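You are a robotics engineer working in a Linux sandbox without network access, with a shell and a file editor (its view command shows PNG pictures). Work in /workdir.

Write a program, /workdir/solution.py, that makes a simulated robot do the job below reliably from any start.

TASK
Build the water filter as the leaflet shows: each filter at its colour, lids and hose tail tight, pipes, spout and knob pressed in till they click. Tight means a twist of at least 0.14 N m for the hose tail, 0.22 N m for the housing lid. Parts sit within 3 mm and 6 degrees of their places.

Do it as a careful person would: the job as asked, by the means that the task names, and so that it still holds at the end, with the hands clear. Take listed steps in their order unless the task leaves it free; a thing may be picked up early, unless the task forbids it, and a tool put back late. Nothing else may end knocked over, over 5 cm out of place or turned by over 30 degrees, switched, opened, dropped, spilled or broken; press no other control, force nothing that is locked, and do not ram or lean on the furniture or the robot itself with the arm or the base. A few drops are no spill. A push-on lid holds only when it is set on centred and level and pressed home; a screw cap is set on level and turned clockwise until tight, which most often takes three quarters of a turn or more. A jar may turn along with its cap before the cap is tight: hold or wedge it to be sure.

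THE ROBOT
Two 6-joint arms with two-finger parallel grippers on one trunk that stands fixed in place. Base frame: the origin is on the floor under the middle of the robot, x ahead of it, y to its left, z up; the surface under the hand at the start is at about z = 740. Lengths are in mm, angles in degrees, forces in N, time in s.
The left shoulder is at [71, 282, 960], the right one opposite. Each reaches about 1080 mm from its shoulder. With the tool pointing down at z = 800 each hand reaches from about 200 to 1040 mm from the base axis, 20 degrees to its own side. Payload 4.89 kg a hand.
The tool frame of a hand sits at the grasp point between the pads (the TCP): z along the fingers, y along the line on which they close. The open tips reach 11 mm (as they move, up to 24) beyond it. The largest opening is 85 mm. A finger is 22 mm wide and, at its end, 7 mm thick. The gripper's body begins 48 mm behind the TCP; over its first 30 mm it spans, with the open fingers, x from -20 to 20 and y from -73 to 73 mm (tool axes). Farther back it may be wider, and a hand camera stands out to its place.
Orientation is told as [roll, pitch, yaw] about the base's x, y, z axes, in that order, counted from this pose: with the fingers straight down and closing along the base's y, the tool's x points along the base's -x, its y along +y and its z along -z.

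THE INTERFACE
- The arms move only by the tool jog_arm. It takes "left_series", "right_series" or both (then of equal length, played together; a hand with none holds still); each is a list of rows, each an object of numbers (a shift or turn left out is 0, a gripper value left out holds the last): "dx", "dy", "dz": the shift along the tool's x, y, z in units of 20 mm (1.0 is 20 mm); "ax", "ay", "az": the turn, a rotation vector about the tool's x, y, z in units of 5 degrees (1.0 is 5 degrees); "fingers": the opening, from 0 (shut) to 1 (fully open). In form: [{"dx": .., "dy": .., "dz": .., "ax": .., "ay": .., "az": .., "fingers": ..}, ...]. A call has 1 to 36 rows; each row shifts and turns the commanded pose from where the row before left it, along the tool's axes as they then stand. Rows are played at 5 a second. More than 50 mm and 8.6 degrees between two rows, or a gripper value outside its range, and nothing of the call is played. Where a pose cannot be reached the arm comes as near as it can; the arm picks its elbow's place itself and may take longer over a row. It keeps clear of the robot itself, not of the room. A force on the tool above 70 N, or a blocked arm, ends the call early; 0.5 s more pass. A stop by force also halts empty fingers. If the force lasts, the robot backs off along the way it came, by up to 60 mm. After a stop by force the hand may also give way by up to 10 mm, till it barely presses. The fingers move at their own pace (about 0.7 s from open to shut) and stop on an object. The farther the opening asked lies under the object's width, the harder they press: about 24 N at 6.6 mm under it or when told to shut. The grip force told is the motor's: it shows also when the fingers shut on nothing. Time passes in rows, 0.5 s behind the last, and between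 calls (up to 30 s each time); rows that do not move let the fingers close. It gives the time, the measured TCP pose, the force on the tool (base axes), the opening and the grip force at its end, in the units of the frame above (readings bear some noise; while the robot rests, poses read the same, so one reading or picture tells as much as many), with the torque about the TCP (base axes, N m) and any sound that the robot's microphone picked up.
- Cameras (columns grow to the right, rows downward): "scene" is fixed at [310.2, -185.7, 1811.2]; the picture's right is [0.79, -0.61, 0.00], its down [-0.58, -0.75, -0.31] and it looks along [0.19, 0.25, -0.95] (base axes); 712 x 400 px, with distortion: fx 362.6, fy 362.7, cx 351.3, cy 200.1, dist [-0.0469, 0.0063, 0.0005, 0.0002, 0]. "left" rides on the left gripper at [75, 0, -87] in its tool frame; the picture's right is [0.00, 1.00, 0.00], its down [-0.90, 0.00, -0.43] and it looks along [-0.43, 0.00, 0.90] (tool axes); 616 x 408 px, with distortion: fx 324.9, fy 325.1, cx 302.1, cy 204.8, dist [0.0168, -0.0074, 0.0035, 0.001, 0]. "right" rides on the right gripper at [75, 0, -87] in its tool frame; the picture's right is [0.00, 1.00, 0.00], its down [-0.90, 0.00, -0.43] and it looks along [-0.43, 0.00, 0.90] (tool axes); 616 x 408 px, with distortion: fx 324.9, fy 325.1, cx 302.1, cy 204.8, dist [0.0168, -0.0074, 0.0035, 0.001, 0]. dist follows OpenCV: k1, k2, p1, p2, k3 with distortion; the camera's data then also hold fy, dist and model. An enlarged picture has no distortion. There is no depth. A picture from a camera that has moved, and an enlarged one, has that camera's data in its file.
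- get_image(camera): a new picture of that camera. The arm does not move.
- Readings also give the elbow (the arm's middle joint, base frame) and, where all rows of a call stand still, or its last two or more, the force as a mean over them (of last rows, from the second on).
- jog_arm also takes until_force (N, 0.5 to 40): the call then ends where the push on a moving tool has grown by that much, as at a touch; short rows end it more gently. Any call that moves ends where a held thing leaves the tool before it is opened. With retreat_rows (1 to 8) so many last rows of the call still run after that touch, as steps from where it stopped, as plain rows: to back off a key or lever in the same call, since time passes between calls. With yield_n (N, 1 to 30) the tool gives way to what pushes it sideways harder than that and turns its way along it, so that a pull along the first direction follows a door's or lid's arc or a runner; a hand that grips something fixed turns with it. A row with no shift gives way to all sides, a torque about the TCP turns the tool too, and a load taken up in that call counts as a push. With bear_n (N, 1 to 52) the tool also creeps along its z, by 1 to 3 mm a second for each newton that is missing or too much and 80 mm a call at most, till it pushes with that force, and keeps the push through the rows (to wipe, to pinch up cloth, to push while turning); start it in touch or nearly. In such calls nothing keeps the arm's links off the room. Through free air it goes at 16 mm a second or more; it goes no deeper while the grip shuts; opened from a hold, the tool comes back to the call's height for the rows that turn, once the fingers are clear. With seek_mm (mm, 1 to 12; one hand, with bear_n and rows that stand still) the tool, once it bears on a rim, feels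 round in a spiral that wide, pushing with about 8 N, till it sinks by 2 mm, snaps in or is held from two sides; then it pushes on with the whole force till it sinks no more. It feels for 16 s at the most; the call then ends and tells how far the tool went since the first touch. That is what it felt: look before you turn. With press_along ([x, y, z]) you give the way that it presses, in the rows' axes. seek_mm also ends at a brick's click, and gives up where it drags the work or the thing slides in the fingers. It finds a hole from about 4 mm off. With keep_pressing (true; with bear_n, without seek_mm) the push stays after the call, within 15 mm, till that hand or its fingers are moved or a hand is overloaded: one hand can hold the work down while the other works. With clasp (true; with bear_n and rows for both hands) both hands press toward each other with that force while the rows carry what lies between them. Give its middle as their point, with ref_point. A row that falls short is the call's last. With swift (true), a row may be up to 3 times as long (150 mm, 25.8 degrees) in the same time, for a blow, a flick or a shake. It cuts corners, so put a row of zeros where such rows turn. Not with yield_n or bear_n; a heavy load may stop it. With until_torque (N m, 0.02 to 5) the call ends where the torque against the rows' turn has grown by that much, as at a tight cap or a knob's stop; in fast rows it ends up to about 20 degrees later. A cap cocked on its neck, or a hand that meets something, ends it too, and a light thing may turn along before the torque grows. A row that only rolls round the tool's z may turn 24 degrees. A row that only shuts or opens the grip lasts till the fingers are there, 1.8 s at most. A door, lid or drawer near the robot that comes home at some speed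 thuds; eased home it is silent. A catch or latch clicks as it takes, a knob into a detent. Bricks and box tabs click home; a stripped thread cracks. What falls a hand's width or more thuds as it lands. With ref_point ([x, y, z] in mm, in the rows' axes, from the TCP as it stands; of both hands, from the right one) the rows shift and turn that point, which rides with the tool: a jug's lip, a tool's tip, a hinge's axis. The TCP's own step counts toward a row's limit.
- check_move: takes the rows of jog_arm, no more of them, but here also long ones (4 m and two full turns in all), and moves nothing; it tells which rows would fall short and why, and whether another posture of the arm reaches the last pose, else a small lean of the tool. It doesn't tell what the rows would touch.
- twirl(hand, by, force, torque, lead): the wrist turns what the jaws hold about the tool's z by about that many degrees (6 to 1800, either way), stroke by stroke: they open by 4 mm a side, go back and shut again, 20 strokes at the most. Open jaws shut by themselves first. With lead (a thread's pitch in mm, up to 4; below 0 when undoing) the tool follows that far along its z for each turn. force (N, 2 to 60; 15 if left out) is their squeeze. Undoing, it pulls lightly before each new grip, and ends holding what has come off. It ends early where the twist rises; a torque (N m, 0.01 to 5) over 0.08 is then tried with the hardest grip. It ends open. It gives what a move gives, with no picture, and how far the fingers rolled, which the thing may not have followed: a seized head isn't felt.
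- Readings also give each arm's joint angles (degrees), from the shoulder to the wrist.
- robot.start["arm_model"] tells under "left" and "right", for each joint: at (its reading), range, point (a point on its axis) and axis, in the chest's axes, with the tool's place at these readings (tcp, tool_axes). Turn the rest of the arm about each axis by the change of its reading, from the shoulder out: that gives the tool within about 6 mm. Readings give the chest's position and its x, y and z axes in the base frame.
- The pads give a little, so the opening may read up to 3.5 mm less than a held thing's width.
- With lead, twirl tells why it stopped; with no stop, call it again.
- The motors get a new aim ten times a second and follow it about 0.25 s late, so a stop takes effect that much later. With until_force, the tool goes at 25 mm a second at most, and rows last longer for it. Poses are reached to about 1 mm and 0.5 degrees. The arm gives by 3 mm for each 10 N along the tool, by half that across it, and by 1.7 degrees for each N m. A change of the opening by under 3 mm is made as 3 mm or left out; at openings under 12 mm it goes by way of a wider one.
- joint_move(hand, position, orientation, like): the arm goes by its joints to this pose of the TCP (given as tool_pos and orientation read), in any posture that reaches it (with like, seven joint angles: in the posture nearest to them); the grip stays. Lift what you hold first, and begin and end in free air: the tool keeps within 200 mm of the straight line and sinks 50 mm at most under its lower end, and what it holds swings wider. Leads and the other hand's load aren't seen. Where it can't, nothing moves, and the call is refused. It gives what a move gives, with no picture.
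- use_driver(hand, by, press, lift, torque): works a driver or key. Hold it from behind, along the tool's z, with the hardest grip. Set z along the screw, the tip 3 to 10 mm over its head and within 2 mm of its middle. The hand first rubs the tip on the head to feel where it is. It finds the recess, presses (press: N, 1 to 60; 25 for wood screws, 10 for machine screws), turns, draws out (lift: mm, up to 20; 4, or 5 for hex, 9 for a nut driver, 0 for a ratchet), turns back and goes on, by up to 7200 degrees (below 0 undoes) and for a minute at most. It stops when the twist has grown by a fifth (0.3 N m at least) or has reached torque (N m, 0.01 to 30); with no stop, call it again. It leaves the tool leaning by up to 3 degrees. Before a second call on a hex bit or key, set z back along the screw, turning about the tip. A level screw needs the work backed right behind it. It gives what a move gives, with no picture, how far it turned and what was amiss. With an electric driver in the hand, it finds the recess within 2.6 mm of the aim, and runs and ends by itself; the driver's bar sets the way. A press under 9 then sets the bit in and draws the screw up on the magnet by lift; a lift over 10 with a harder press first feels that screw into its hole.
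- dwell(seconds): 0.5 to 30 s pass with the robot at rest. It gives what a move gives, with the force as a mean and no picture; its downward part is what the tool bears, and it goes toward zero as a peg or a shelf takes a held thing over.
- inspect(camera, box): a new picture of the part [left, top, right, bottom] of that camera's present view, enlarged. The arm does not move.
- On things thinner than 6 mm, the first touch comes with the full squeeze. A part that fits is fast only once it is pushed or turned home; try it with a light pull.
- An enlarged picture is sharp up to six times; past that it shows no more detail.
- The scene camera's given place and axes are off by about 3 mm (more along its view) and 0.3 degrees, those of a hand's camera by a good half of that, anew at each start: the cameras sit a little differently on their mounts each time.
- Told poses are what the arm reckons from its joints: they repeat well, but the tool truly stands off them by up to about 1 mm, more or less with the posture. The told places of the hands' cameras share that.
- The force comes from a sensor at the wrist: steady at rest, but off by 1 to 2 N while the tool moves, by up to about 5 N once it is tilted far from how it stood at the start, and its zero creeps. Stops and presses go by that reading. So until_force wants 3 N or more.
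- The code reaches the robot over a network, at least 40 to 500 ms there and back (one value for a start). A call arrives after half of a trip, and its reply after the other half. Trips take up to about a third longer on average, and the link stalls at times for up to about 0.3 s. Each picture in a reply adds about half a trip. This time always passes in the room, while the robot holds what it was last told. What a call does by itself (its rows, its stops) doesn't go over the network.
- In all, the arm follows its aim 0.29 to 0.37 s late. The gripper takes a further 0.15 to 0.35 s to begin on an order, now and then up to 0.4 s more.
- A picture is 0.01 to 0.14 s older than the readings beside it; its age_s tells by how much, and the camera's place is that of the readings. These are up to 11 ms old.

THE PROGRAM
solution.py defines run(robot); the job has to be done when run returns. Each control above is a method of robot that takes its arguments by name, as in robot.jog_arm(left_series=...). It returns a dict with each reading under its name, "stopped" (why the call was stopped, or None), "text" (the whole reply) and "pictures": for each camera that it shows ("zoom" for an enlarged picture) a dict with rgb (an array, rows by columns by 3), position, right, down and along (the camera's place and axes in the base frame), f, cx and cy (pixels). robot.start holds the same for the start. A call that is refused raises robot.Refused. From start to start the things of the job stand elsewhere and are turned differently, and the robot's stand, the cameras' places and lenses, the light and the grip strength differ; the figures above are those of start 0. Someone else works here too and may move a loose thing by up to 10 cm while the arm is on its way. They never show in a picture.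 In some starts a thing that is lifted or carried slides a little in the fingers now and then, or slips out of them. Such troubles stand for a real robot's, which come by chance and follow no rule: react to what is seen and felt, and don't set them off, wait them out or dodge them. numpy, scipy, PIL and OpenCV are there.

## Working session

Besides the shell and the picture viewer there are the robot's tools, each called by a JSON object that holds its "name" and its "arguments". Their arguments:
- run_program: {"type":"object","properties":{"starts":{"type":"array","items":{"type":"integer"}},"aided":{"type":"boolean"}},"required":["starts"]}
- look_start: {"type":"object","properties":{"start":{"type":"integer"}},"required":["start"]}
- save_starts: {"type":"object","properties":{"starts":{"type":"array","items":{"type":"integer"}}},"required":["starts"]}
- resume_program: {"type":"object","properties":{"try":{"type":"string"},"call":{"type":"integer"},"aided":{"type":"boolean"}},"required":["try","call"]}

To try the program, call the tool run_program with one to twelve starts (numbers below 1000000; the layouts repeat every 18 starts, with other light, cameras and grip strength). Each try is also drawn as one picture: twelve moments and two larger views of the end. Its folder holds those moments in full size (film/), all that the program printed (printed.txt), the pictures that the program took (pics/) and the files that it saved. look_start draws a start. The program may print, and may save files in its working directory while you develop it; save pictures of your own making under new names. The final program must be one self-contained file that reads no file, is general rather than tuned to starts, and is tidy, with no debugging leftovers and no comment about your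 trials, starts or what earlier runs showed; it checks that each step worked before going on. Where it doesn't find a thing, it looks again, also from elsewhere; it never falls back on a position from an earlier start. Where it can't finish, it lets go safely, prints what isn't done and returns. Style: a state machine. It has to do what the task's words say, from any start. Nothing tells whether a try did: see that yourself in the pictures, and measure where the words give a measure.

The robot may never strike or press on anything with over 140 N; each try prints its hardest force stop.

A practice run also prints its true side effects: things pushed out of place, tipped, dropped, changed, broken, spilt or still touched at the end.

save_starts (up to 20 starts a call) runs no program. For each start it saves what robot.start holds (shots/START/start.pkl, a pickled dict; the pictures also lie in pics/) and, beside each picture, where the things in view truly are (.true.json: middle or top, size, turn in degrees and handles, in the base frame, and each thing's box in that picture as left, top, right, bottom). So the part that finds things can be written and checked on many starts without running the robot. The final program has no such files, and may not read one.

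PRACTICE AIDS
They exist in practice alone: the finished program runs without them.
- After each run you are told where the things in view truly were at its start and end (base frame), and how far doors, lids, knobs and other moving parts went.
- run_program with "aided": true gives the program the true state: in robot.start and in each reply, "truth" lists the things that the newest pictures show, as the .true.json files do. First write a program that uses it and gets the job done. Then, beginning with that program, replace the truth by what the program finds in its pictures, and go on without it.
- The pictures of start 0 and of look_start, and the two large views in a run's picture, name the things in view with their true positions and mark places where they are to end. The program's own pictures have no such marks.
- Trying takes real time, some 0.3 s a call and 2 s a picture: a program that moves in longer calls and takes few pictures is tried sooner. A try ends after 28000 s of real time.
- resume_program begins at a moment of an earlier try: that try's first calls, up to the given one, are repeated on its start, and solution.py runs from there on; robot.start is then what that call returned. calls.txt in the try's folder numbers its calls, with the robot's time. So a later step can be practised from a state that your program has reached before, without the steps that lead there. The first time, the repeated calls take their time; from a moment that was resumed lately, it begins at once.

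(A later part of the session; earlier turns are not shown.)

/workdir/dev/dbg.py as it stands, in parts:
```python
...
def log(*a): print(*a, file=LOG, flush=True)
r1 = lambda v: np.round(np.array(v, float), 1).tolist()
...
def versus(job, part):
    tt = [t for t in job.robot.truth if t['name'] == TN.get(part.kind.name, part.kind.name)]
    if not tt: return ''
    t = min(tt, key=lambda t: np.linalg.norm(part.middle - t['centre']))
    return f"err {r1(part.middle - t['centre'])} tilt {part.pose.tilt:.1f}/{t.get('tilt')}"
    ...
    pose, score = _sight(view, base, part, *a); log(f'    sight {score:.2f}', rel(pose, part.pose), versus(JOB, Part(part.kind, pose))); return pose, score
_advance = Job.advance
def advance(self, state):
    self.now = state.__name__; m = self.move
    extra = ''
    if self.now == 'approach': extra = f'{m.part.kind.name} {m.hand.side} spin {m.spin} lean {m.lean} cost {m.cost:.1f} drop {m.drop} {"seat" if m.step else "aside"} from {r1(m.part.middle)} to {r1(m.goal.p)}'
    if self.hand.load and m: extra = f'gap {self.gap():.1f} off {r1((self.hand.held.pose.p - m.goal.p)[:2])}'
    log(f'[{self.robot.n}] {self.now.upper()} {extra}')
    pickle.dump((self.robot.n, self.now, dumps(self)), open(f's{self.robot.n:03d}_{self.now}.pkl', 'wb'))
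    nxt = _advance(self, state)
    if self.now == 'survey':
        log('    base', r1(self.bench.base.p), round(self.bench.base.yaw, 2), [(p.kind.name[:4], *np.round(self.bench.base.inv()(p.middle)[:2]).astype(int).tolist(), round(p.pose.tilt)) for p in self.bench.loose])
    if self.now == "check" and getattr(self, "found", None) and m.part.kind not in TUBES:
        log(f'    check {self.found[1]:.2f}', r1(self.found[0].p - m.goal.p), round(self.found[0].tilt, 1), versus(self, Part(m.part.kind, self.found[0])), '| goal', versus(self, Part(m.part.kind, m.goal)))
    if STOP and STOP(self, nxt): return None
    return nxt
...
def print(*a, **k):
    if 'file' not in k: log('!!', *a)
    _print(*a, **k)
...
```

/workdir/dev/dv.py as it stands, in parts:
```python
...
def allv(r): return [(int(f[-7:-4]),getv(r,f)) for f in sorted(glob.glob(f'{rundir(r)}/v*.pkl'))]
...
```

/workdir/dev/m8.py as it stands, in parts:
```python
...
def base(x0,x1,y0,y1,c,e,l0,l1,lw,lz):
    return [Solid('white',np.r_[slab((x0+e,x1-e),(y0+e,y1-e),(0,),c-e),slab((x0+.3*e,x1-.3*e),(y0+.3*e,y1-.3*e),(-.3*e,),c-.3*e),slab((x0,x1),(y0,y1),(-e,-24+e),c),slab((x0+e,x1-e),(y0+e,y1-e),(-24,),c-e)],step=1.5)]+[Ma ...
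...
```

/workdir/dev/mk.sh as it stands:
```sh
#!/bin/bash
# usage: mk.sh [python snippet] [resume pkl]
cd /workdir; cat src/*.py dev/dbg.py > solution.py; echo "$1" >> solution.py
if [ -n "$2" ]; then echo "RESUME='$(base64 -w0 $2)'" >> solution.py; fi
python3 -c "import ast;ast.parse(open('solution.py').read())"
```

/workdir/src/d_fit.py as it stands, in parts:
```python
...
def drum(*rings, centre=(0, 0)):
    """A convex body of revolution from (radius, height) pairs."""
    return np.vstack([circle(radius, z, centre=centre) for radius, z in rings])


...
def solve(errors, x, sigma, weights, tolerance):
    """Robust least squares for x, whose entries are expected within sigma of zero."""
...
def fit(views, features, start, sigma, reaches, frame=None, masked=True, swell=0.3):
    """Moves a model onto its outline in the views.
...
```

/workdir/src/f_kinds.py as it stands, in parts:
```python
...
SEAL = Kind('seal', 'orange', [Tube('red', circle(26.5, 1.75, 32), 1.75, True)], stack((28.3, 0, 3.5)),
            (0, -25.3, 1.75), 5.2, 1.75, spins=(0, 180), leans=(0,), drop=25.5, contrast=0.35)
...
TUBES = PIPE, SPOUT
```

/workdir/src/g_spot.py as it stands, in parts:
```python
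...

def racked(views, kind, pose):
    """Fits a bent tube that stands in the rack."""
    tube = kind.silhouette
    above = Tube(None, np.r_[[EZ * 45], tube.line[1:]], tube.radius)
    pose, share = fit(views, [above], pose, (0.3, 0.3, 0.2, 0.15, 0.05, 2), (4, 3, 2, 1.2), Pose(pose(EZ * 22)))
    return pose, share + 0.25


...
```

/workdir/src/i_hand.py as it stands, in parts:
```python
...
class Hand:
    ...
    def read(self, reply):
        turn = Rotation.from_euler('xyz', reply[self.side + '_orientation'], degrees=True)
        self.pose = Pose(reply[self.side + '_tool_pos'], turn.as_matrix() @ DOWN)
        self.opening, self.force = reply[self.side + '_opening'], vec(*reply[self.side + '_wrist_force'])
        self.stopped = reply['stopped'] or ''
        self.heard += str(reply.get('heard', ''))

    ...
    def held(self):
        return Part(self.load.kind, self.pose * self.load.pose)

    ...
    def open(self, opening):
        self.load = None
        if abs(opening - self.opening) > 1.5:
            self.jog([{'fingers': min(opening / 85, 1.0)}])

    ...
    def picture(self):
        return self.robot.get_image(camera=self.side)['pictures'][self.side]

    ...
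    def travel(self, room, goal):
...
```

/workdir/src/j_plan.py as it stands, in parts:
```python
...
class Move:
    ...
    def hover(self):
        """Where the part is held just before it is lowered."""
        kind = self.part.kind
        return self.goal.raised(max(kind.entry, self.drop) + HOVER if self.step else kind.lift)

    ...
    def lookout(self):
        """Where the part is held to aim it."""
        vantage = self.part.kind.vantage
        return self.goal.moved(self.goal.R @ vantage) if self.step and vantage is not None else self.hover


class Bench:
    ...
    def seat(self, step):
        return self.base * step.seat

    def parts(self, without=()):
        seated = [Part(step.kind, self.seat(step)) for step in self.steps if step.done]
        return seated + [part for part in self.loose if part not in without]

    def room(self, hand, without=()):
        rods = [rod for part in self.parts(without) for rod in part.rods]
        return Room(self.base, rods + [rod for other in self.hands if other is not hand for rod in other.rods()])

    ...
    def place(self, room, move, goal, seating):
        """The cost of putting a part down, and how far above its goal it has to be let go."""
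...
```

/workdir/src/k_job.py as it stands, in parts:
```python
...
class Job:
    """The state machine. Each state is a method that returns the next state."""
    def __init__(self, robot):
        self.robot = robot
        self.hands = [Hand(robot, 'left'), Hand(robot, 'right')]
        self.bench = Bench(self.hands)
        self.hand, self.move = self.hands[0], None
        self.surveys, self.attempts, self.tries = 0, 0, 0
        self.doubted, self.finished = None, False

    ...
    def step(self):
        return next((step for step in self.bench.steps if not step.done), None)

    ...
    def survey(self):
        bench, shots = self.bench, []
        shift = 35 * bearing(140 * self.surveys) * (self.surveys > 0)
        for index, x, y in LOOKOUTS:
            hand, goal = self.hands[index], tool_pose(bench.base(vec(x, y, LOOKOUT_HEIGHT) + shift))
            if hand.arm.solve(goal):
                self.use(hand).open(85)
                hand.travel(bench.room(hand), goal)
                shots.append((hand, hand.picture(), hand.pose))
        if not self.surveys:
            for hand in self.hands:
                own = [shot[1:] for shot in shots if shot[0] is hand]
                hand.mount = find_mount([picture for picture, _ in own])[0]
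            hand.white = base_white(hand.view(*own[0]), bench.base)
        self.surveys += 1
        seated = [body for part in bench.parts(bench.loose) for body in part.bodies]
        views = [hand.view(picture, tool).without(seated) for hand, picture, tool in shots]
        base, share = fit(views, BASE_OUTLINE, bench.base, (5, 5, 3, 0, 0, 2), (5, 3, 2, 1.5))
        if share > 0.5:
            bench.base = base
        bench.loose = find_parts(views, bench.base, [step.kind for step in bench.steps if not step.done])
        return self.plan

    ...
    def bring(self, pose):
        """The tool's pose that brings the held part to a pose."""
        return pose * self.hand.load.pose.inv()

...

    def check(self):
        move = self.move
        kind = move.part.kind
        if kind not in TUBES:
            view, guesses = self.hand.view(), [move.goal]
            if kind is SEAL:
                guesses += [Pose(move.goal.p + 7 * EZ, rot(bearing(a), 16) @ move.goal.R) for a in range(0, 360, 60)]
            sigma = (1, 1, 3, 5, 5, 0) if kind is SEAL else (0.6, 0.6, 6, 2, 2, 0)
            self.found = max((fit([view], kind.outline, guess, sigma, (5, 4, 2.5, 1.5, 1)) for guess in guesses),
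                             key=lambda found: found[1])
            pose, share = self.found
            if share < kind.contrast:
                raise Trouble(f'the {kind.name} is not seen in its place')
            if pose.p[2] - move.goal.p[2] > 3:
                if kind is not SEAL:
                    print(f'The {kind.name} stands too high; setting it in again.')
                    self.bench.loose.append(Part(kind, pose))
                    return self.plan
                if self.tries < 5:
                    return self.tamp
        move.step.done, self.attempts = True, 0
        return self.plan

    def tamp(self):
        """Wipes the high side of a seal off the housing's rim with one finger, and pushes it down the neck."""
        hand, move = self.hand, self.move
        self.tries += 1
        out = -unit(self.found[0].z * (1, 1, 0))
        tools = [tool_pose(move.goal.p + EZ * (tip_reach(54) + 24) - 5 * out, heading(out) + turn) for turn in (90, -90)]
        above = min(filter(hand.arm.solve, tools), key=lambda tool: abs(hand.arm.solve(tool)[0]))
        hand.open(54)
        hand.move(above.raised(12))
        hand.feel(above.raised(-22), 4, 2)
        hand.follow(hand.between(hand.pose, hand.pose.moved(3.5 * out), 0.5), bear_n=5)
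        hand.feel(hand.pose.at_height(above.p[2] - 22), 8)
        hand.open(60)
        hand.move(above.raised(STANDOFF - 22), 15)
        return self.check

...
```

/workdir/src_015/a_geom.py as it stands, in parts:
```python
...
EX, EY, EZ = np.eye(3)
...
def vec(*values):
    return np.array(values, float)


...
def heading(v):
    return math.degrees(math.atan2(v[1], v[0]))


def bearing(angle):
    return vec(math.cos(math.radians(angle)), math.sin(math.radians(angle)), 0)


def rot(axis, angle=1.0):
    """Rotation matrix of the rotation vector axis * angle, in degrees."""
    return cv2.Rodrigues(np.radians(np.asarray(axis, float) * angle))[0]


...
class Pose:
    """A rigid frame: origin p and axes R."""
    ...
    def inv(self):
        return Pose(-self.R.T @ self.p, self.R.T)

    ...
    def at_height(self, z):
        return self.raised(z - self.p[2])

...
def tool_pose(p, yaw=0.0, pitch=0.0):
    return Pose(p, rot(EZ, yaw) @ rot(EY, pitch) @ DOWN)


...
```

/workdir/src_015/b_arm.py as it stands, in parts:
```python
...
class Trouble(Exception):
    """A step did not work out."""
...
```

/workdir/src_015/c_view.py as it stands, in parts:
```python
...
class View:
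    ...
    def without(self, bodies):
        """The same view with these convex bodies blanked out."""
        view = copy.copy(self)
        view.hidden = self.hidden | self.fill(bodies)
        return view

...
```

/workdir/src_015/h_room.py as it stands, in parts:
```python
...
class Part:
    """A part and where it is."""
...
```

View /workdir/dev/v.png

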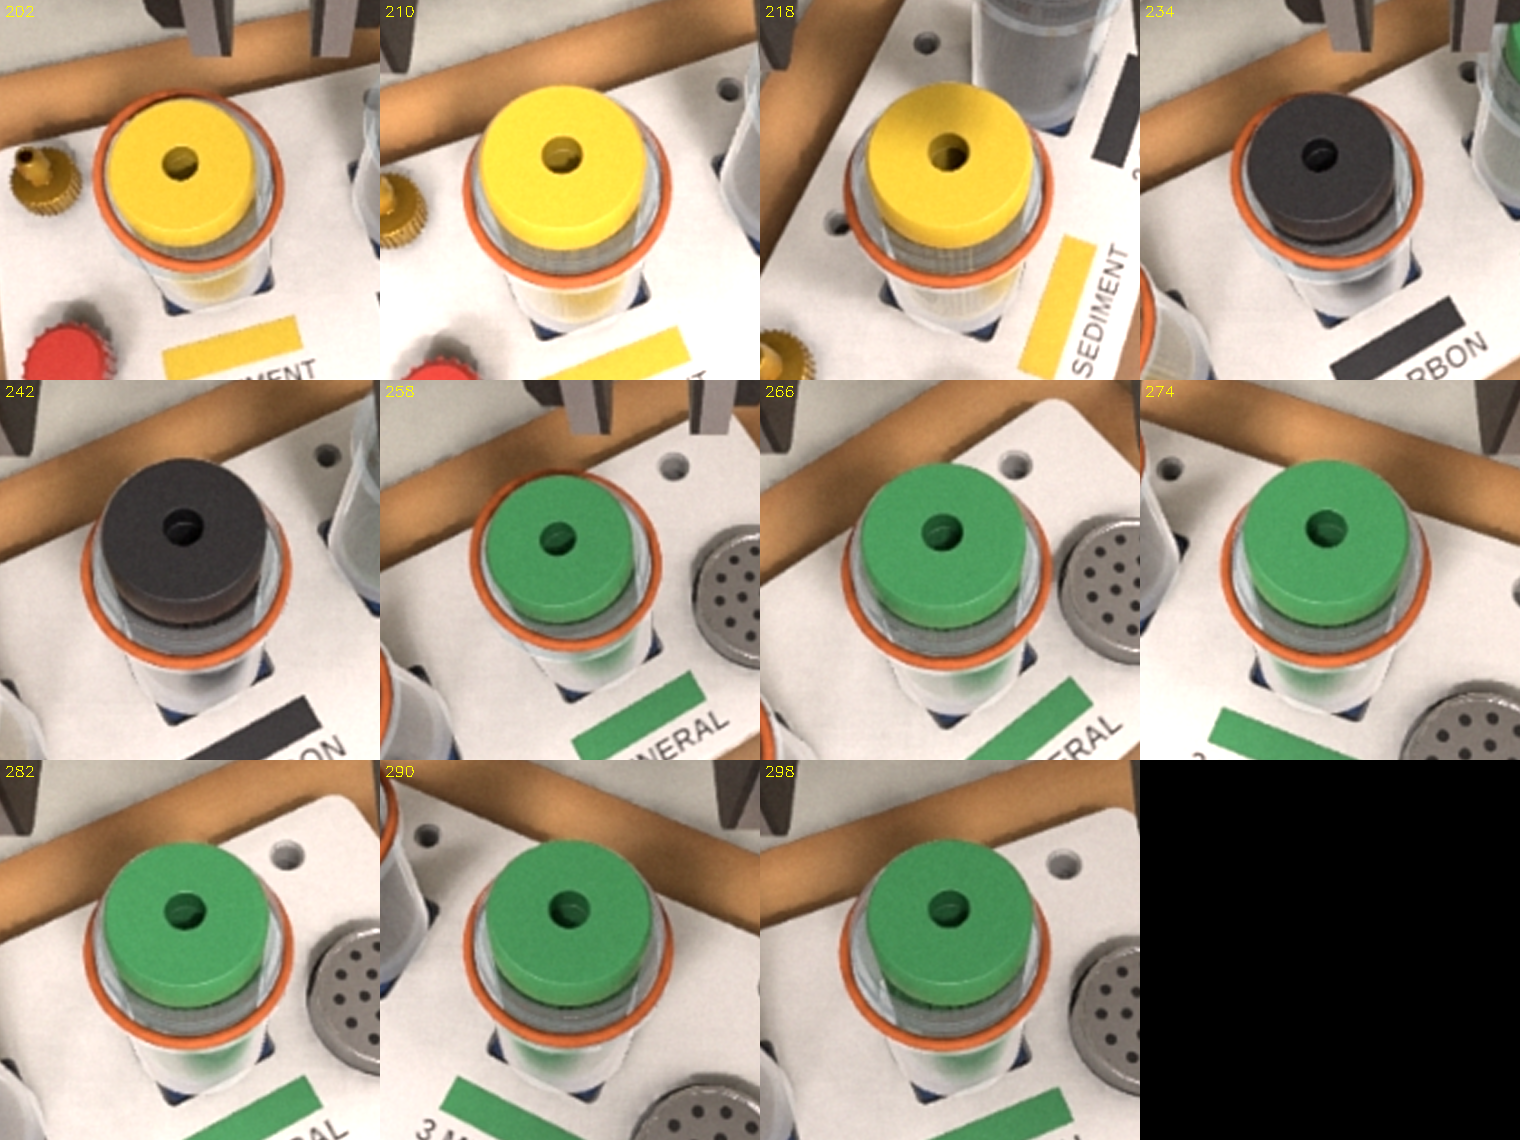

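```bash
cd /workdir; cat > dev/p9c.py <<'E'
exec(open('/workdir/dev/dv.py').read())
for d in sorted(glob.glob('/workdir/runs/01[578]*')):
  for n,v in allv(d.split('/')[-1]):
    m=v.job.move
    if v.state=='check' and m.part.kind is SEAL:
        t=min([t for t in v.truth if t['name']=='housing seal'],key=lambda t:np.linalg.norm(m.goal.p-t['centre']))
        view=v.without([m.goal(drum((21.5,12),(21.5,24)))])
        a=fit([view],SEAL.outline,m.goal,(1,1,0.7,1,1,0),(4,2.5,1.5,1))
        b=max((fit([view],SEAL.outline,Pose(m.goal.p+7*EZ,rot(bearing(k),16)@m.goal.R),(1,1,3,5,5,0),(5,4,2.5,1.5,1)) for k in range(0,360,60)),key=lambda f:f[1])
        print(d[-12:],n,f"truth z{t['centre'][2]:.0f} t{t['tilt']:2}  level {a[1]:.2f} dz {a[0].p[2]-m.goal.p[2]:.1f} t {a[0].tilt:.1f} | tilted {b[1]:.2f} dz {b[0].p[2]-m.goal.p[2]:.1f} t {b[0].tilt:.1f} dir {heading(-b[0].z)-heading(m.goal.p-v.camera.p):.0f}")
E
python3 dev/p9c.py
```

```text
015_start201 219 truth z860 t15  level 0.81 dz 0.1 t 0.0 | tilted 1.00 dz 8.9 t 16.2 dir 30
015_start201 234 truth z852 t 0  level 0.96 dz 0.1 t 0.2 | tilted 0.99 dz 1.8 t 3.0 dir -186
015_start201 249 truth z860 t18  level 0.81 dz 0.1 t 0.1 | tilted 0.98 dz 8.0 t 17.7 dir -25
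015_start218 234 truth z859 t16  level 0.78 dz 0.1 t 0.2 | tilted 0.99 dz 7.5 t 15.6 dir 67
015_start218 249 truth z859 t12  level 0.87 dz 0.1 t 0.3 | tilted 1.00 dz 5.9 t 9.6 dir -98
015_start218 266 truth z860 t18  level 0.47 dz 0.1 t 0.1 | tilted 0.99 dz 7.8 t 16.2 dir 95
015_start223 207 truth z860 t17  level 0.54 dz 0.0 t 0.1 | tilted 1.00 dz 7.6 t 15.8 dir 90
015_start223 222 truth z859 t15  level 0.65 dz 0.1 t 0.2 | tilted 1.00 dz 7.0 t 14.2 dir 89
015_start223 237 truth z858 t12  level 0.78 dz 0.1 t 0.3 | tilted 1.00 dz 5.2 t 9.9 dir -128
017_start235 257 truth z852 t 0  level 0.92 dz 0.1 t 0.1 | tilted 0.96 dz 3.3 t 2.7 dir -189
017_start235 272 truth z860 t18  level 0.50 dz 0.1 t 0.1 | tilted 1.00 dz 8.7 t 15.1 dir 97
017_start235 278 truth z852 t 0  level 0.95 dz 0.2 t 0.0 | tilted 0.99 dz 2.5 t 2.7 dir -151
017_start235 294 truth z860 t19  level 0.55 dz 0.1 t 0.1 | tilted 0.96 dz 8.9 t 16.6 dir 90
017_start235 300 truth z852 t 0  level 0.94 dz 0.2 t 0.1 | tilted 0.96 dz 2.7 t 3.4 dir -159
017_start237 188 truth z859 t11  level 0.77 dz 0.2 t 0.4 | tilted 1.00 dz 6.8 t 9.9 dir 121
017_start237 194 truth z852 t 0  level 0.99 dz 0.1 t 0.2 | tilted 1.00 dz 1.4 t 2.2 dir 187
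017_start237 210 truth z860 t17  level 0.65 dz 0.1 t 0.1 | tilted 1.00 dz 8.2 t 15.6 dir 74
017_start237 216 truth z859 t16  level 0.56 dz 0.2 t 0.3 | tilted 0.99 dz 7.5 t 14.8 dir 89
017_start237 222 truth z852 t 0  level 0.98 dz 0.1 t 0.2 | tilted 1.00 dz 1.7 t 3.1 dir 109
017_start237 239 truth z857 t11  level 0.76 dz 0.3 t 0.4 | tilted 1.00 dz 5.9 t 10.3 dir 134
017_start237 245 truth z852 t 0  level 0.97 dz 0.1 t 0.2 | tilted 1.00 dz 1.2 t 2.8 dir -152
017_start243 202 truth z860 t18  level 0.64 dz -0.0 t 0.1 | tilted 1.00 dz 7.7 t 16.9 dir 74
017_start243 208 truth z860 t17  level 0.54 dz 0.0 t 0.1 | tilted 1.00 dz 7.6 t 15.9 dir 83
017_start243 214 truth z860 t15  level 0.80 dz 0.1 t 0.1 | tilted 1.00 dz 8.5 t 16.1 dir 29
017_start243 220 truth z860 t17  level 0.53 dz 0.1 t 0.2 | tilted 0.99 dz 7.9 t 16.6 dir 84
017_start243 236 truth z860 t17  level 0.81 dz 0.2 t 0.2 | tilted 0.97 dz 10.0 t 20.6 dir -22
017_start243 242 truth z859 t15  level 0.77 dz 0.2 t 0.2 | tilted 0.96 dz 7.8 t 13.0 dir 43
017_start243 248 truth z859 t14  level 0.80 dz 0.1 t 0.2 | tilted 1.00 dz 8.1 t 16.0 dir 32
017_start243 254 truth z852 t 0  level 0.95 dz 0.3 t 0.1 | tilted 0.95 dz 3.9 t 6.1 dir 155
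017_start243 297 truth z852 t 0  level 0.91 dz 0.2 t 0.1 | tilted 0.98 dz 5.2 t 6.7 dir 72
017_start243 303 truth z852 t 0  level 0.89 dz 0.2 t 0.1 | tilted 0.89 dz 5.2 t 5.9 dir 94
017_start243 309 truth z852 t 0  level 0.90 dz 0.1 t 0.0 | tilted 0.80 dz 7.0 t 12.7 dir 45
017_start243 315 truth z852 t 0  level 0.85 dz 0.1 t 0.0 | tilted 0.89 dz 5.3 t 3.8 dir -112
017_start245 230 truth z861 t19  level 0.57 dz -0.0 t 0.1 | tilted 1.00 dz 7.7 t 17.7 dir 79
017_start245 236 truth z860 t18  level 0.54 dz -0.0 t 0.1 | tilted 1.00 dz 7.4 t 16.5 dir 87
017_start245 242 truth z860 t15  level 0.77 dz 0.1 t 0.1 | tilted 0.99 dz 8.0 t 17.0 dir 3
017_start245 248 truth z860 t16  level 0.57 dz 0.2 t 0.3 | tilted 0.99 dz 6.5 t 14.1 dir 84
017_start245 264 truth z860 t15  level 0.82 dz 0.1 t 0.1 | tilted 1.00 dz 10.8 t 16.6 dir 37
017_start245 270 truth z860 t15  level 0.69 dz 0.2 t 0.2 | tilted 0.94 dz 8.6 t 13.3 dir 39
017_start245 276 truth z860 t15  level 0.64 dz 0.1 t 0.1 | tilted 0.94 dz 8.3 t 15.9 dir 24
017_start245 282 truth z860 t18  level 0.80 dz 0.5 t 0.2 | tilted 0.92 dz 9.2 t 8.5 dir 118
017_start245 298 truth z860 t18  level 0.54 dz -0.1 t 0.1 | tilted 0.70 dz 4.8 t 15.6 dir 76
017_start245 304 truth z860 t17  level 0.59 dz -0.0 t 0.1 | tilted 0.68 dz 4.8 t 13.9 dir 88
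017_start245 310 truth z859 t16  level 0.72 dz -0.0 t 0.1 | tilted 0.89 dz 7.1 t 12.6 dir -29
017_start245 316 truth z859 t15  level 0.58 dz 0.2 t 0.2 | tilted 0.75 dz 10.2 t 7.8 dir 127
017_start248 234 truth z852 t 0  level 0.99 dz 0.1 t 0.1 | tilted 1.00 dz 1.9 t 4.4 dir 173
017_start248 249 truth z860 t18  level 0.48 dz 0.1 t 0.1 | tilted 1.00 dz 8.0 t 16.4 dir 102
017_start248 255 truth z852 t 0  level 0.96 dz 0.0 t 0.1 | tilted 0.96 dz 1.4 t 3.7 dir 187
017_start248 271 truth z859 t16  level 0.47 dz 0.2 t 0.1 | tilted 0.99 dz 7.4 t 13.8 dir 112
017_start248 277 truth z859 t14  level 0.57 dz 0.3 t 0.3 | tilted 0.99 dz 6.8 t 12.2 dir 124
017_start248 283 truth z852 t 0  level 0.98 dz 0.1 t 0.2 | tilted 1.00 dz 1.6 t 3.6 dir -107
017_start250 280 truth z860 t16  level 0.62 dz 0.2 t 0.1 | tilted 1.00 dz 7.8 t 15.1 dir 79
017_start250 286 truth z861 t19  level 0.42 dz 0.1 t 0.1 | tilted 0.98 dz 4.2 t 14.1 dir 120
017_start250 292 truth z860 t18  level 0.75 dz 0.0 t 0.1 | tilted 0.94 dz 5.8 t 16.7 dir 45
017_start250 298 truth z861 t19  level 0.29 dz 0.1 t 0.1 | tilted 1.00 dz 9.1 t 18.0 dir 132
017_start250 314 truth z860 t18  level 0.63 dz 0.2 t 0.1 | tilted 0.97 dz 10.0 t 18.0 dir 63
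017_start250 320 truth z860 t17  level 0.60 dz 0.4 t 0.2 | tilted 0.81 dz 8.8 t 13.9 dir 75
017_start250 326 truth z859 t14  level 0.78 dz 0.3 t 0.2 | tilted 0.94 dz 8.0 t 12.6 dir 70
017_start250 332 truth z858 t14  level 0.16 dz 0.1 t 0.0 | tilted 0.81 dz 8.6 t 10.2 dir -162
017_start250 377 truth z858 t14  level 0.76 dz 0.4 t 0.3 | tilted 1.00 dz 10.8 t 13.8 dir 103
017_start250 383 truth z858 t12  level 0.53 dz 0.3 t 0.3 | tilted 0.68 dz 9.9 t 6.4 dir -176
017_start250 389 truth z852 t 0  level 0.61 dz 0.1 t 0.1 | tilted 0.77 dz 5.7 t 4.6 dir -231
017_start250 395 truth z852 t 0  level 0.64 dz 0.0 t 0.1 | tilted 0.84 dz 4.8 t 16.6 dir -10
018_start243 202 truth z860 t18  level 0.63 dz 0.0 t 0.1 | tilted 1.00 dz 7.5 t 16.7 dir 74
018_start243 210 truth z852 t 0  level 0.99 dz -0.0 t 0.2 | tilted 0.99 dz 1.1 t 3.4 dir 166
018_start243 218 truth z852 t 0  level 0.97 dz 0.1 t 0.2 | tilted 0.99 dz 1.4 t 3.6 dir 220
018_start243 234 truth z860 t18  level 0.51 dz 0.0 t 0.1 | tilted 1.00 dz 7.9 t 16.5 dir 87
018_start243 242 truth z852 t 0  level 0.98 dz 0.1 t 0.2 | tilted 0.99 dz 1.1 t 3.1 dir 176
018_start243 258 truth z860 t17  level 0.65 dz 0.1 t 0.1 | tilted 1.00 dz 8.2 t 16.3 dir 74
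018_start243 266 truth z852 t 0  level 0.97 dz -0.1 t 0.2 | tilted 0.98 dz 0.9 t 2.4 dir 179
018_start243 274 truth z852 t 0  level 0.99 dz 0.1 t 0.1 | tilted 1.00 dz 1.4 t 2.9 dir 134
018_start243 282 truth z852 t 0  level 1.00 dz 0.1 t 0.2 | tilted 1.00 dz 1.3 t 2.2 dir 163
018_start243 290 truth z852 t 0  level 0.99 dz 0.2 t 0.1 | tilted 0.99 dz 1.8 t 3.0 dir 133
018_start243 298 truth z852 t 0  level 0.99 dz 0.1 t 0.2 | tilted 0.99 dz 1.0 t 2.4 dir 157
```

```bash
cd /workdir; for d in runs/01[2-7]*; do grep -B7 -H "slipped" $d/log.txt | grep -v "get_image\|gauge\|find_seat\|sight" | cut -c1-250 | sed 's/log.txt//; s/runs.//' ; done | cut -c1-230 | head -90
```

```text
017_start235/-  204 t501.4 l 11 {'until_force': 6} [659.7, 206.4, 851.5] [0.2, -0.1, 0.0] F [0.1, -0.1, 0.2] M [0.03, 0.01, 0.02] op 54.5   
017_start235/-  205 t503.2 l 1  [659.6, 206.4, 851.5] [0.2, -0.1, 0.0] F [-0.2, -0.3, 0.7] M [0.02, 0.04, 0.01] op 40.3 42.7  
017_start235/-  206 t504.7 l 3  [659.6, 206.5, 881.1] [0.2, -0.1, 0.0] F [0.3, -0.3, -1.3] M [0.05, 0.04, 0.01] op 40.3 42.7  
017_start235/-[207] CARRY gap 1.0 off [28.8, 371.3]
017_start235/-  208 t507.8 l 21  [650.8, 92.6, 996.9] [0.3, 0.1, -9.4] F [-0.3, -0.2, -0.1] M [0.04, -0.05, -0.01] op 0.0 33.4 row 10: the held thing left the tool {'heard': 'thud', 'stopped in row 10 (left hand)': 'the held thing
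017_start235/:!! Trouble: the mineral filter slipped out of the fingers.
017_start243/-[257] GRASP 
017_start243/-  258 t534.8 l 1  [565.6, -276.8, 838.1] [-0.3, 0.0, 0.0] F [0.5, 0.2, 1.2] M [-0.04, 0.06, 0.0] op 13.9 0.1  
017_start243/-  259 t537.5 l 10 {'until_force': 6} [565.8, -276.9, 787.7] [0.2, -0.2, -0.3] F [0.2, -0.3, 0.6] M [0.04, 0.03, 0.0] op 13.9   
017_start243/-  260 t539.4 l 5 {'until_force': 4} [565.7, -276.9, 783.4] [0.2, -0.1, 0.0] F [0.3, -0.5, 1.1] M [0.11, 0.03, 0.0] op 13.9 0.2 row 5: TOUCH {'stopped in row 5 (left hand)': "the force on the tool changed by as much a
017_start243/-  261 t540.7 l 1  [565.7, -276.9, 783.3] [0.2, -0.2, 0.0] F [0.3, -0.7, 0.9] M [0.09, 0.03, -0.01] op 5.2 35.0  
017_start243/-  262 t542.1 l 3  [565.8, -276.7, 813.0] [0.2, -0.2, 0.0] F [0.1, -0.3, -0.5] M [0.06, 0.01, -0.01] op 0.0 29.0 row 3: the held thing left the tool {'stopped in row 3 (left hand)': 'the held thing left the tool; the 
017_start243/:!! Trouble: the seal slipped out of the fingers.
017_start248/-  139 t312.9 l 12 {'until_force': 6} [664.2, 186.9, 851.9] [0.3, 0.3, -14.6] F [0.4, -0.7, 0.7] M [0.08, 0.03, -0.01] op 54.5   
017_start248/-  140 t314.8 l 1  [664.2, 186.9, 852.1] [0.3, 0.3, -14.6] F [0.4, -0.5, 0.7] M [0.06, 0.03, -0.01] op 40.5 38.7  
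017_start248/-  141 t316.0 l 3  [664.0, 186.9, 881.8] [0.3, 0.3, -14.6] F [0.3, -0.8, -0.8] M [0.11, 0.04, -0.02] op 40.5 38.9  
017_start248/-[142] CARRY gap 0.8 off [-65.9, 182.3]
017_start248/-  143 t318.8 l 16  [707.5, 65.1, 997.7] [0.5, 0.3, -15.1] F [0.4, 0.0, -0.2] M [-0.04, 0.02, 0.0] op 26.0 1.4 row 11: the held thing left the tool {'heard': 'thud', 'stopped in row 11 (left hand)': 'the held thing le
017_start248/:!! Trouble: the sediment filter slipped out of the fingers.
--
017_start248/-  385 t919.1 r 1  [742.1, -166.2, 991.9] [0.1, -19.6, -0.1] F [-1.1, 0.4, 0.0] M [-0.04, -0.14, -0.02] op 24.8 0.1  
017_start248/-  386 t921.5 r 9  [724.4, -459.9, 999.8] [-0.2, -32.8, 0.4] F [-1.7, 1.1, 0.9] M [-0.11, -0.09, -0.08] op 24.8   
017_start248/-[386] GRASP 
017_start248/-  387 t922.4 r 1  [732.1, -460.2, 986.4] [-0.2, -32.8, 0.4] F [-1.6, 1.4, 0.6] M [-0.14, -0.13, -0.1] op 24.8   
017_start248/-  388 t925.5 r 12 {'until_force': 6} [762.2, -459.6, 939.8] [0.2, -32.4, 0.2] F [-1.3, 1.0, 1.0] M [-0.1, -0.06, -0.08] op 24.8   
017_start248/-  389 t926.9 r 1  [762.1, -460.0, 939.6] [0.5, -32.8, 0.0] F [-1.0, 1.2, 0.6] M [-0.19, -0.07, -0.11] op 10.8 38.6  
017_start248/-  390 t928.7 r 6  [762.0, -459.9, 991.2] [0.6, -32.8, 0.0] F [-1.4, 0.9, 0.9] M [-0.09, -0.08, -0.08] op 0.0 31.4 row 6: the held thing left the tool {'stopped in row 6 (right hand)': 'the held thing left the tool; t
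017_start248/:!! Trouble: the spout slipped out of the fingers.
017_start250/-  80 t139.2 r 12 {'until_force': 6} [498.7, 7.2, 777.7] [-0.3, -44.8, 32.3] F [-0.8, 0.4, -0.3] M [-0.02, -0.18, -0.08] op 39.6 0.1  
017_start250/-  81 t140.5 r 1  [498.6, 7.1, 777.8] [-0.3, -44.8, 32.3] F [-1.2, 0.4, -0.5] M [-0.01, -0.23, -0.1] op 25.6 26.3  
017_start250/-  82 t141.9 r 3  [498.7, 7.2, 807.5] [-0.3, -44.8, 32.3] F [-0.6, 0.5, -1.6] M [0.01, -0.24, -0.07] op 25.6 26.3  
017_start250/-[83] CARRY gap 41.9 off [26.4, 50.1]
017_start250/-  84 t145.0 r 17  [503.8, -14.3, 831.7] [0.7, 21.0, 30.7] F [0.1, 0.4, 0.7] M [-0.06, 0.02, 0.01] op 0.0 21.7 row 11: the held thing left the tool {'stopped in row 11 (right hand)': 'the held thing left the tool; the
017_start250/:!! Trouble: the hose tail slipped out of the fingers.
--
017_start250/-[212] GRASP 
017_start250/-  213 t474.0 l 1  [529.3, 212.5, 907.2] [0.2, -0.4, -15.0] F [-0.2, 0.7, 0.3] M [-0.1, -0.02, 0.02] op 54.0   
017_start250/-  214 t477.3 l 12 {'until_force': 6} [529.6, 212.7, 851.5] [0.2, 0.2, -15.4] F [-0.6, 0.4, 0.1] M [-0.07, -0.06, 0.02] op 54.0 0.1  
017_start250/-  215 t479.3 l 1  [529.6, 212.7, 851.7] [0.2, 0.2, -15.4] F [-0.9, 0.1, -0.1] M [-0.03, -0.08, 0.02] op 40.0 26.7  
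017_start250/-  216 t480.9 l 3  [529.3, 212.6, 881.5] [0.2, 0.2, -15.4] F [-0.8, 0.5, -0.2] M [-0.07, -0.1, 0.0] op 28.8 0.9 row 3: the held thing left the tool {'stopped in row 3 (left hand)': 'the held thing left the tool; the c
017_start250/:!! Trouble: the carbon filter slipped out of the fingers.
--
017_start250/-  338 t695.4 r 5 {'until_force': 4} [480.3, 109.5, 783.0] [0.3, -0.2, -0.2] F [0.2, -0.1, 1.5] M [-0.03, -0.01, 0.0] op 13.7  row 5: TOUCH {'stopped in row 5 (right hand)': "the force on the tool changed by as much a
017_start250/-  339 t696.8 r 1  [480.3, 109.5, 782.9] [0.3, -0.2, -0.2] F [0.0, 0.1, 1.0] M [-0.03, -0.06, 0.0] op 5.0 24.3  
017_start250/-  340 t698.1 r 3  [480.3, 109.8, 813.3] [0.3, -0.2, -0.2] F [0.4, -0.4, 0.4] M [0.04, 0.05, -0.01] op 5.0 24.7  
017_start250/-[341] CARRY gap -60.4 off [-151.0, 80.7]
017_start250/-  342 t700.3 r 15  [493.6, 103.5, 918.9] [-0.1, -0.1, 2.4] F [-0.3, 0.8, 0.1] M [-0.12, -0.05, -0.01] op 0.0 21.6 row 6: the held thing left the tool {'stopped in row 6 (right hand)': 'the held thing left the tool; t
017_start250/:!! Trouble: the seal slipped out of the fingers.grep: runs/012_start116/log.txt: No such file or directory
grep: runs/012_start135/log.txt: No such file or directory
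grep: runs/012_start155/log.txt: No such file or directory
grep: runs/012_start175/log.txt: No such file or directory
grep: runs/012_start196/log.txt: No such file or directory
grep: runs/012_start20/log.txt: No such file or directory
grep: runs/012_start39/log.txt: No such file or directory
grep: runs/012_start58/log.txt: No such file or directory
grep: runs/012_start77/log.txt: No such file or directory
grep: runs/012_start96/log.txt: No such file or directory
```

```bash
cd /workdir; python3 - <<'E'
import re
p='src/k_job.py'; s=open(p).read()
old=s[s.index("    def check(self):"):s.index("    def tamp(self):")]
new='''    def check(self):
        """Looks whether the part sits in its place."""
        move = self.move
        kind = move.part.kind
        if kind not in TUBES:
            self.found, share = seated(self.hand.view(), kind, move.goal)
            if share < kind.contrast:
                raise Trouble(f'the {kind.name} is not seen in its place')
            if kind is SEAL and self.found.p[2] - move.goal.p[2] > 4.3 and self.tries < 5:
                return self.tamp
            if kind is not SEAL and self.found.p[2] - move.goal.p[2] > 3:
                print(f'The {kind.name} stands too high; setting it in again.')
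                self.bench.loose.append(Part(kind, self.found))
                return self.plan
        move.step.done, self.attempts = True, 0
        return self.plan

'''
s=s.replace(old,new).replace("self.found[0].z","self.found.z").replace("self.doubted, self.finished = None, False","self.doubted, self.found, self.finished = None, None, False")
s=s.replace("        seated = [body for part in bench.parts(bench.loose) for body in part.bodies]\n        views = [hand.view(picture, tool).without(seated)","        built = [body for part in bench.parts(bench.loose) for body in part.bodies]\n        views = [hand.view(picture, tool).without(built)")
open(p,'w').write(s)
p='src/g_spot.py'; s=open(p).read()
s=s.replace('''def racked(''','''def seated(view, kind, seat):
    """Fits a part that was put in its seat. A seal may hang askew there, and the filter hides its far side."""
    guesses, sigma = [seat], (0.6, 0.6, 6, 2, 2, 0)
    if kind is SEAL:
        view, sigma = view.without([seat(drum((21.5, 12), (21.5, 24)))]), (1, 1, 3, 5, 5, 0)
        guesses += [Pose(seat.p + 7 * EZ, rot(bearing(a), 16) @ seat.R) for a in range(0, 360, 60)]
    return max((fit([view], kind.outline, guess, sigma, (5, 4, 2.5, 1.5, 1)) for guess in guesses),
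               key=lambda found: found[1])


def racked(''')
open(p,'w').write(s)
p='dev/dbg.py'; s=open(p).read()
s=s.replace("""    if self.now == "check" and getattr(self, "found", None) and m.part.kind not in TUBES:
        log(f'    check {self.found[1]:.2f}', r1(self.found[0].p - m.goal.p), round(self.found[0].tilt, 1), versus(self, Part(m.part.kind, self.found[0])), '| goal', versus(self, Part(m.part.kind, m.goal)))
""","")
s=s.replace("_advance = Job.advance","""_seated = seated
def seated(view, kind, seat):
    pose, share = _seated(view, kind, seat)
    log(f'    check {share:.2f}', r1(pose.p - seat.p), round(pose.tilt, 1), versus(JOB, Part(kind, pose)), '| goal', versus(JOB, Part(kind, seat))); return pose, share
_advance = Job.advance""")
open(p,'w').write(s)
E
for r in 235 237 248; do grep -n "APPROACH link\|APPROACH spout" runs/017_start$r/log.txt; done; ls runs/017_start237 | grep "^s" | tail -42 | tr '\n' ' '; sed -n '/APPROACH link/,$p' runs/017_start237/log.txt | cut -c1-200 | head -36
```

```text
613:[352] APPROACH link pipe right spin 0 lean -20 cost 5.3 drop 0.0 seat from [662.0, -321.0, 831.7] to [679.0, 5.0, 759.9]
638:[366] APPROACH link pipe right spin 0 lean -20 cost 5.2 drop 0.0 seat from [662.2, -367.0, 831.7] to [678.5, -78.7, 759.9]
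662:[379] APPROACH link pipe right spin 0 lean -20 cost 15.6 drop 0.0 seat from [662.1, -413.4, 831.6] to [678.6, -164.9, 760.1]
688:[394] APPROACH spout right spin 0 lean -32 cost 8.1 drop 0.0 seat from [650.0, -459.5, 844.2] to [678.1, -229.7, 760.1]
553:[319] APPROACH link pipe right spin 0 lean -20 cost 5.4 drop 0.0 seat from [610.2, -321.0, 832.6] to [627.2, 4.8, 760.1]
579:[334] APPROACH link pipe right spin 0 lean -20 cost 5.2 drop 0.0 seat from [610.3, -366.3, 832.7] to [627.4, -79.4, 760.0]
603:[347] APPROACH link pipe right spin 0 lean -20 cost 15.2 drop 0.0 seat from [610.4, -412.5, 832.7] to [627.0, -164.9, 760.0]
628:[361] APPROACH spout right spin 0 lean -32 cost 8.1 drop 0.0 seat from [598.3, -459.2, 845.3] to [626.7, -230.2, 760.0]
590:[341] APPROACH link pipe right spin 0 lean -20 cost 5.3 drop 0.0 seat from [761.4, -321.4, 832.7] to [778.5, 4.9, 760.6]
619:[357] APPROACH link pipe right spin 0 lean -20 cost 5.2 drop 0.0 seat from [761.8, -367.1, 832.6] to [778.5, -79.4, 760.8]
643:[370] APPROACH link pipe right spin 0 lean -20 cost 15.6 drop 0.0 seat from [761.6, -413.3, 832.6] to [777.8, -165.3, 760.8]
668:[384] APPROACH spout right spin 0 lean -32 cost 8.1 drop 0.0 seat from [749.6, -459.8, 845.3] to [778.5, -230.4, 760.8]
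700:[409] APPROACH spout right spin 0 lean -32 cost 8.1 drop 0.0 seat from [749.4, -459.0, 845.6] to [778.4, -230.4, 760.8]
s313_screw.pkl s317_release.pkl s318_check.pkl s319_approach.pkl s319_plan.pkl s321_grasp.pkl s325_carry.pkl s326_aim.pkl s329_lower.pkl s330_press.pkl s331_release.pkl s334_approach.pkl s334_check.pkl s334_plan.pkl s335_grasp.pkl s339_carry.pkl s340_aim.pkl s343_lower.pkl s344_press.pkl s345_release.pkl s347_approach.pkl s347_check.pkl s347_plan.pkl s349_grasp.pkl s353_carry.pkl s354_aim.pkl s357_lower.pkl s358_press.pkl s359_release.pkl s361_approach.pkl s361_check.pkl s361_plan.pkl s363_grasp.pkl s367_carry.pkl s368_aim.pkl s371_lower.pkl s372_press.pkl s373_release.pkl s375_check.pkl s375_finish.pkl s375_plan.pkl solution.py [319] APPROACH link pipe right spin 0 lean -20 cost 5.4 drop 0.0 seat from [610.2, -321.0, 832.6] to [627.2, 4.8, 760.1]
  320 t911.0 r 1  [583.3, -167.9, 954.2] [0.9, 0.7, 11.0] F [-1.3, -0.1, -0.3] M [0.0, -0.18, 0.0] op 21.7   
  321 t913.2 r 6  [594.4, -320.5, 985.4] [-0.3, -20.6, 0.2] F [-0.5, 0.3, 0.8] M [-0.07, -0.02, 0.0] op 21.7   
[321] GRASP 
  322 t914.4 r 1  [599.6, -320.8, 971.9] [0.1, -20.9, 0.2] F [-0.6, 0.0, 1.6] M [-0.05, -0.01, 0.02] op 21.7   
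  323 t917.8 r 12 {'until_force': 6} [619.3, -320.8, 920.6] [0.1, -20.8, -0.4] F [-0.9, -0.4, 1.7] M [0.01, -0.04, 0.04] op 21.7 0.1  
  324 t919.6 r 1  [619.3, -320.7, 920.5] [0.1, -20.8, -0.4] F [-0.9, -0.1, 1.3] M [-0.02, -0.06, 0.04] op 8.0 25.8  
  325 t921.7 r 6  [619.3, -320.9, 972.2] [0.0, -20.8, -0.4] F [-0.1, 0.1, 1.2] M [-0.04, 0.04, 0.0] op 8.0 25.6  
[325] CARRY gap 45.0 off [7.4, -325.8]
  326 t925.1 r 12  [613.3, -36.3, 999.6] [0.0, -19.9, 0.4] F [-0.3, -0.2, 1.3] M [-0.01, 0.0, 0.03] op 8.0 25.2  
[326] AIM gap 72.2 off [-1.2, -41.0]
  327 get_image right
    gauge 0.93 vs nominal [0.9, 0.0, -1.3] [-0.0, -0.4, 0.0] err [-0.7, 0.7, -4.5] tilt 0.3/0
    find_seat 0.99 [0.2, 0.8, -0.1] [0.0, 0.0, 0.0] [580.4, -79.4, 774.0] -0.02
  328 t927.2 r 3  [614.5, 4.7, 1000.7] [0.0, -19.9, -0.2] F [-0.6, 0.1, 2.0] M [-0.04, 0.0, 0.01] op 8.0 25.9  
  329 t929.2 r 5  [613.7, 5.9, 952.2] [0.1, -19.2, -0.2] F [-0.4, 0.4, 1.5] M [-0.07, 0.01, 0.01] op 8.0 25.7  
[329] LOWER gap 23.5 off [-1.9, 0.5]
  330 t932.6 r 12 {'until_force': 5} [614.5, 6.3, 928.0] [-0.1, -19.9, -0.2] F [-0.2, -0.8, 2.5] M [0.02, 0.06, 0.06] op 8.0 25.4 row 12: TOUCH {'stopped in row 12 (right hand)': "the force on the too
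[330] PRESS gap -0.5 off [1.0, 0.4]
  331 t935.3 r 11 {'until_force': 20} [613.9, 5.3, 926.7] [0.0, -20.1, -0.2] F [-3.3, -2.4, 1.7] M [-0.02, -0.09, 0.01] op 8.0 25.7 row 10: TOUCH {'heard': 'snap', 'stopped in row 10 (right hand)': "t
[331] RELEASE gap -1.8 off [1.0, -0.4]
  332 t936.5 r 1  [613.7, 5.3, 926.7] [0.0, -20.2, -0.2] F [-0.2, -2.3, 1.6] M [-0.07, -0.12, 0.02] op 8.0 25.5  
  333 t938.0 r 1  [614.5, 6.0, 925.7] [-0.4, -19.8, -0.1] F [-0.7, 0.2, 1.6] M [-0.05, -0.04, 0.01] op 22.0   
  334 t940.1 r 5  [590.6, 6.2, 992.4] [-0.4, -19.8, -0.1] F [-0.8, -0.3, 0.4] M [0.01, -0.11, 0.01] op 22.0 0.1  
[334] CHECK 
[334] PLAN 
[334] APPROACH link pipe right spin 0 lean -20 cost 5.2 drop 0.0 seat from [610.3, -366.3, 832.7] to [627.4, -79.4, 760.0]
  335 t943.3 r 11  [596.2, -366.0, 984.0] [0.3, -20.7, -1.0] F [-0.6, 0.7, 1.8] M [-0.13, 0.01, -0.03] op 22.0 0.1  
[335] GRASP 
  336 t944.5 r 1  [600.2, -365.3, 972.2] [-0.5, -20.7, -1.2] F [-0.3, 0.0, 1.8] M [-0.03, 0.02, 0.03] op 22.0   
  337 t947.9 r 12 {'until_force': 6} [619.8, -366.1, 920.0] [0.0, -20.6, -1.4] F [-0.8, -0.4, 2.0] M [0.02, -0.03, 0.04] op 22.0 0.1  
  338 t949.5 r 1  [619.8, -366.2, 920.0] [0.0, -20.6, -1.4] F [-0.7, 0.0, 2.1] M [-0.02, -0.01, 0.02] op 8.0 26.4  
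  339 t951.6 r 6  [619.8, -366.2, 971.8] [0.0, -20.6, -1.4] F [-0.6, 0.4, 0.9] M [-0.09, -0.04, -0.03] op 8.0 25.9  
[339] CARRY gap 45.2 off [7.4, -287.2]
  340 t954.9 r 11  [613.9, -121.3, 999.4] [0.2, -19.9, 0.2] F [-0.4, -0.4, 1.5] M [0.02, 0.0, 0.03] op 8.0 26.0  
[340] AIM gap 72.7 off [-0.6, -41.3]
```

```bash
cd /workdir; cat > dev/drop.py <<'E'
import random
def carry(self):
    hand = self.hand
    rng = random.Random(SEED * 100 + self.robot.n)
    real = hand.follow
    def part_way(poses, **o):
        k = rng.randint(1, len(poses))
        if rng.random() < 0.25: poses = poses + [self.bring(self.move.hover.at_height(self.move.lookout.p[2]))]; k = len(poses)
        real(poses[:k])
    hand.follow = part_way
    hand.travel(self.bench.room(hand), self.bring(self.move.lookout))
    del hand.follow
    log('    DROP at', r1(self.bench.base.inv()(hand.held.pose.p)))
    at = self.bench.base.inv()(hand.held.pose.p)
    hand.open(85); self.robot.dwell(seconds=1)
    hand.move(hand.pose.at_height(1090))
    for x, y, yaw in ((-40, -130, 0), (-40, 130, 0), (110, 0, 0), (-110, 0, 0), (40, -120, 45), (40, 120, -45)):
        goal = tool_pose(self.bench.base(vec(x, y + at[1], 316)), yaw)
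        if hand.arm.solve(goal):
            try: hand.travel(self.bench.room(hand), goal); hand.picture()
            except Trouble as t: log(t)
    self.move.step.done = True
    return self.plan
Job.carry = carry
E
dev/mk.sh "SEED=1
$(cat dev/drop.py)" runs/017_start237/s319_plan.pkl
```

```text
(no output)
```

{"name": "resume_program", "arguments": {"try": "017_start237", "call": 319, "aided": true}}

```text
start 237: the program crashed; ended at 925 s after 7 calls; force stops 0; side effects: filter link0 is still touched; picture: runs/019_start237/film.png
truly, at the start (base frame, mm): drip cup middle [458.0, -173.0, 763.0], turned -179.0 degrees; filter housing middle [671.0, 247.0, 802.0], turned -62.0 degrees; sediment filter middle [553.0, 143.0, 798.0], turned 25.0 degrees; housing seal middle [431.0, 85.0, 761.0], turned -90.0 degrees; filter housing middle [571.0, 401.0, 766.0], turned 160.0 degrees; carbon filter middle [482.0, 151.0, 798.0], turned 12.0 degrees; housing seal middle [416.0, -268.0, 761.0], turned -90.0 degrees; filter housing middle [360.0, 309.0, 802.0], turned -153.0 degrees; mineral filter middle [689.0, 158.0, 798.0], turned 47.0 degrees; housing seal middle [416.0, -352.0, 761.0], turned -90.0 degrees; hose tail middle [446.0, 5.0, 767.0], turned -90.0 degrees; flow knob middle [448.0, -63.0, 760.0], turned 22.0 degrees; housing lid middle [511.0, -330.0, 768.0], turned -90.0 degrees; link pipe middle [611.0, -321.0, 835.0], turned -90.0 degrees; housing lid middle [511.0, -430.0, 768.0], turned -90.0 degrees; link pipe middle [611.0, -367.0, 835.0], turned -90.0 degrees
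truly, at the end (base frame, mm): drip cup middle [557.0, -230.0, 773.0], turned 166.0 degrees; filter housing middle [581.0, -80.0, 812.0], turned -89.0 degrees; sediment filter middle [580.0, 5.0, 826.0], turned 8.0 degrees; housing seal middle [581.0, 6.0, 852.0], turned -119.0 degrees; filter housing middle [581.0, -165.0, 812.0], turned 91.0 degrees; carbon filter middle [581.0, -79.0, 826.0], turned -1.0 degrees; housing seal middle [580.0, -80.0, 852.0], turned 70.0 degrees; filter housing middle [581.0, 5.0, 812.0], turned -179.0 degrees; mineral filter middle [581.0, -166.0, 826.0], turned 18.0 degrees; housing seal middle [580.0, -165.0, 852.0], turned -70.0 degrees; hose tail middle [623.0, 62.0, 792.0], turned -80.0 degrees; flow knob middle [549.0, 62.0, 785.0], turned 36.0 degrees; housing lid middle [581.0, -80.0, 871.0], turned -58.0 degrees; link pipe middle [604.0, 4.0, 914.0], turned -90.0 degrees; housing lid middle [581.0, -165.0, 871.0], turned -89.0 degrees; link pipe middle [611.0, -367.0, 835.0], turned -90.0 degrees
Trouble: the right hand did not arrive: it fell short.
Traceback (most recent call last):
  File "solution.py", line 1721, in run
    while state: state = JOB.advance(state)
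                         ~~~~~~~~~~~^^^^^^^
  File "solution.py", line 1703, in advance
    pickle.dump((self.robot.n, self.now, dumps(self)), open(f's{self.robot.n:03d}_{self.now}.pkl', 'wb'))
                                         ~~~~~^^^^^^
  File "solution.py", line 1670, in dumps
    f = io.BytesIO(); Pk(f, 2).dump(o); return f.getvalue()
                      ~~~~~~~~~~~~~^^^
AttributeError: Can't get local object 'carry.<locals>.part_way'
```

```bash
cd /workdir; python3 - <<'E'
p='dev/drop.py'; s=open(p).read()
s=s.replace("    hand.travel(self.bench.room(hand), self.bring(self.move.lookout))\n","    try: hand.travel(self.bench.room(hand), self.bring(self.move.lookout))\n    except Trouble: pass\n").replace("at = self.bench.base.inv()(hand.held.pose.p)","at = self.bench.base.inv()(hand.pose.p)").replace("r1(self.bench.base.inv()(hand.held.pose.p))","r1(self.bench.base.inv()(hand.pose.p))")
open(p,'w').write(s)
E
dev/mk.sh "SEED=1
$(cat dev/drop.py)" runs/017_start237/s319_plan.pkl
```

```text
(no output)
```

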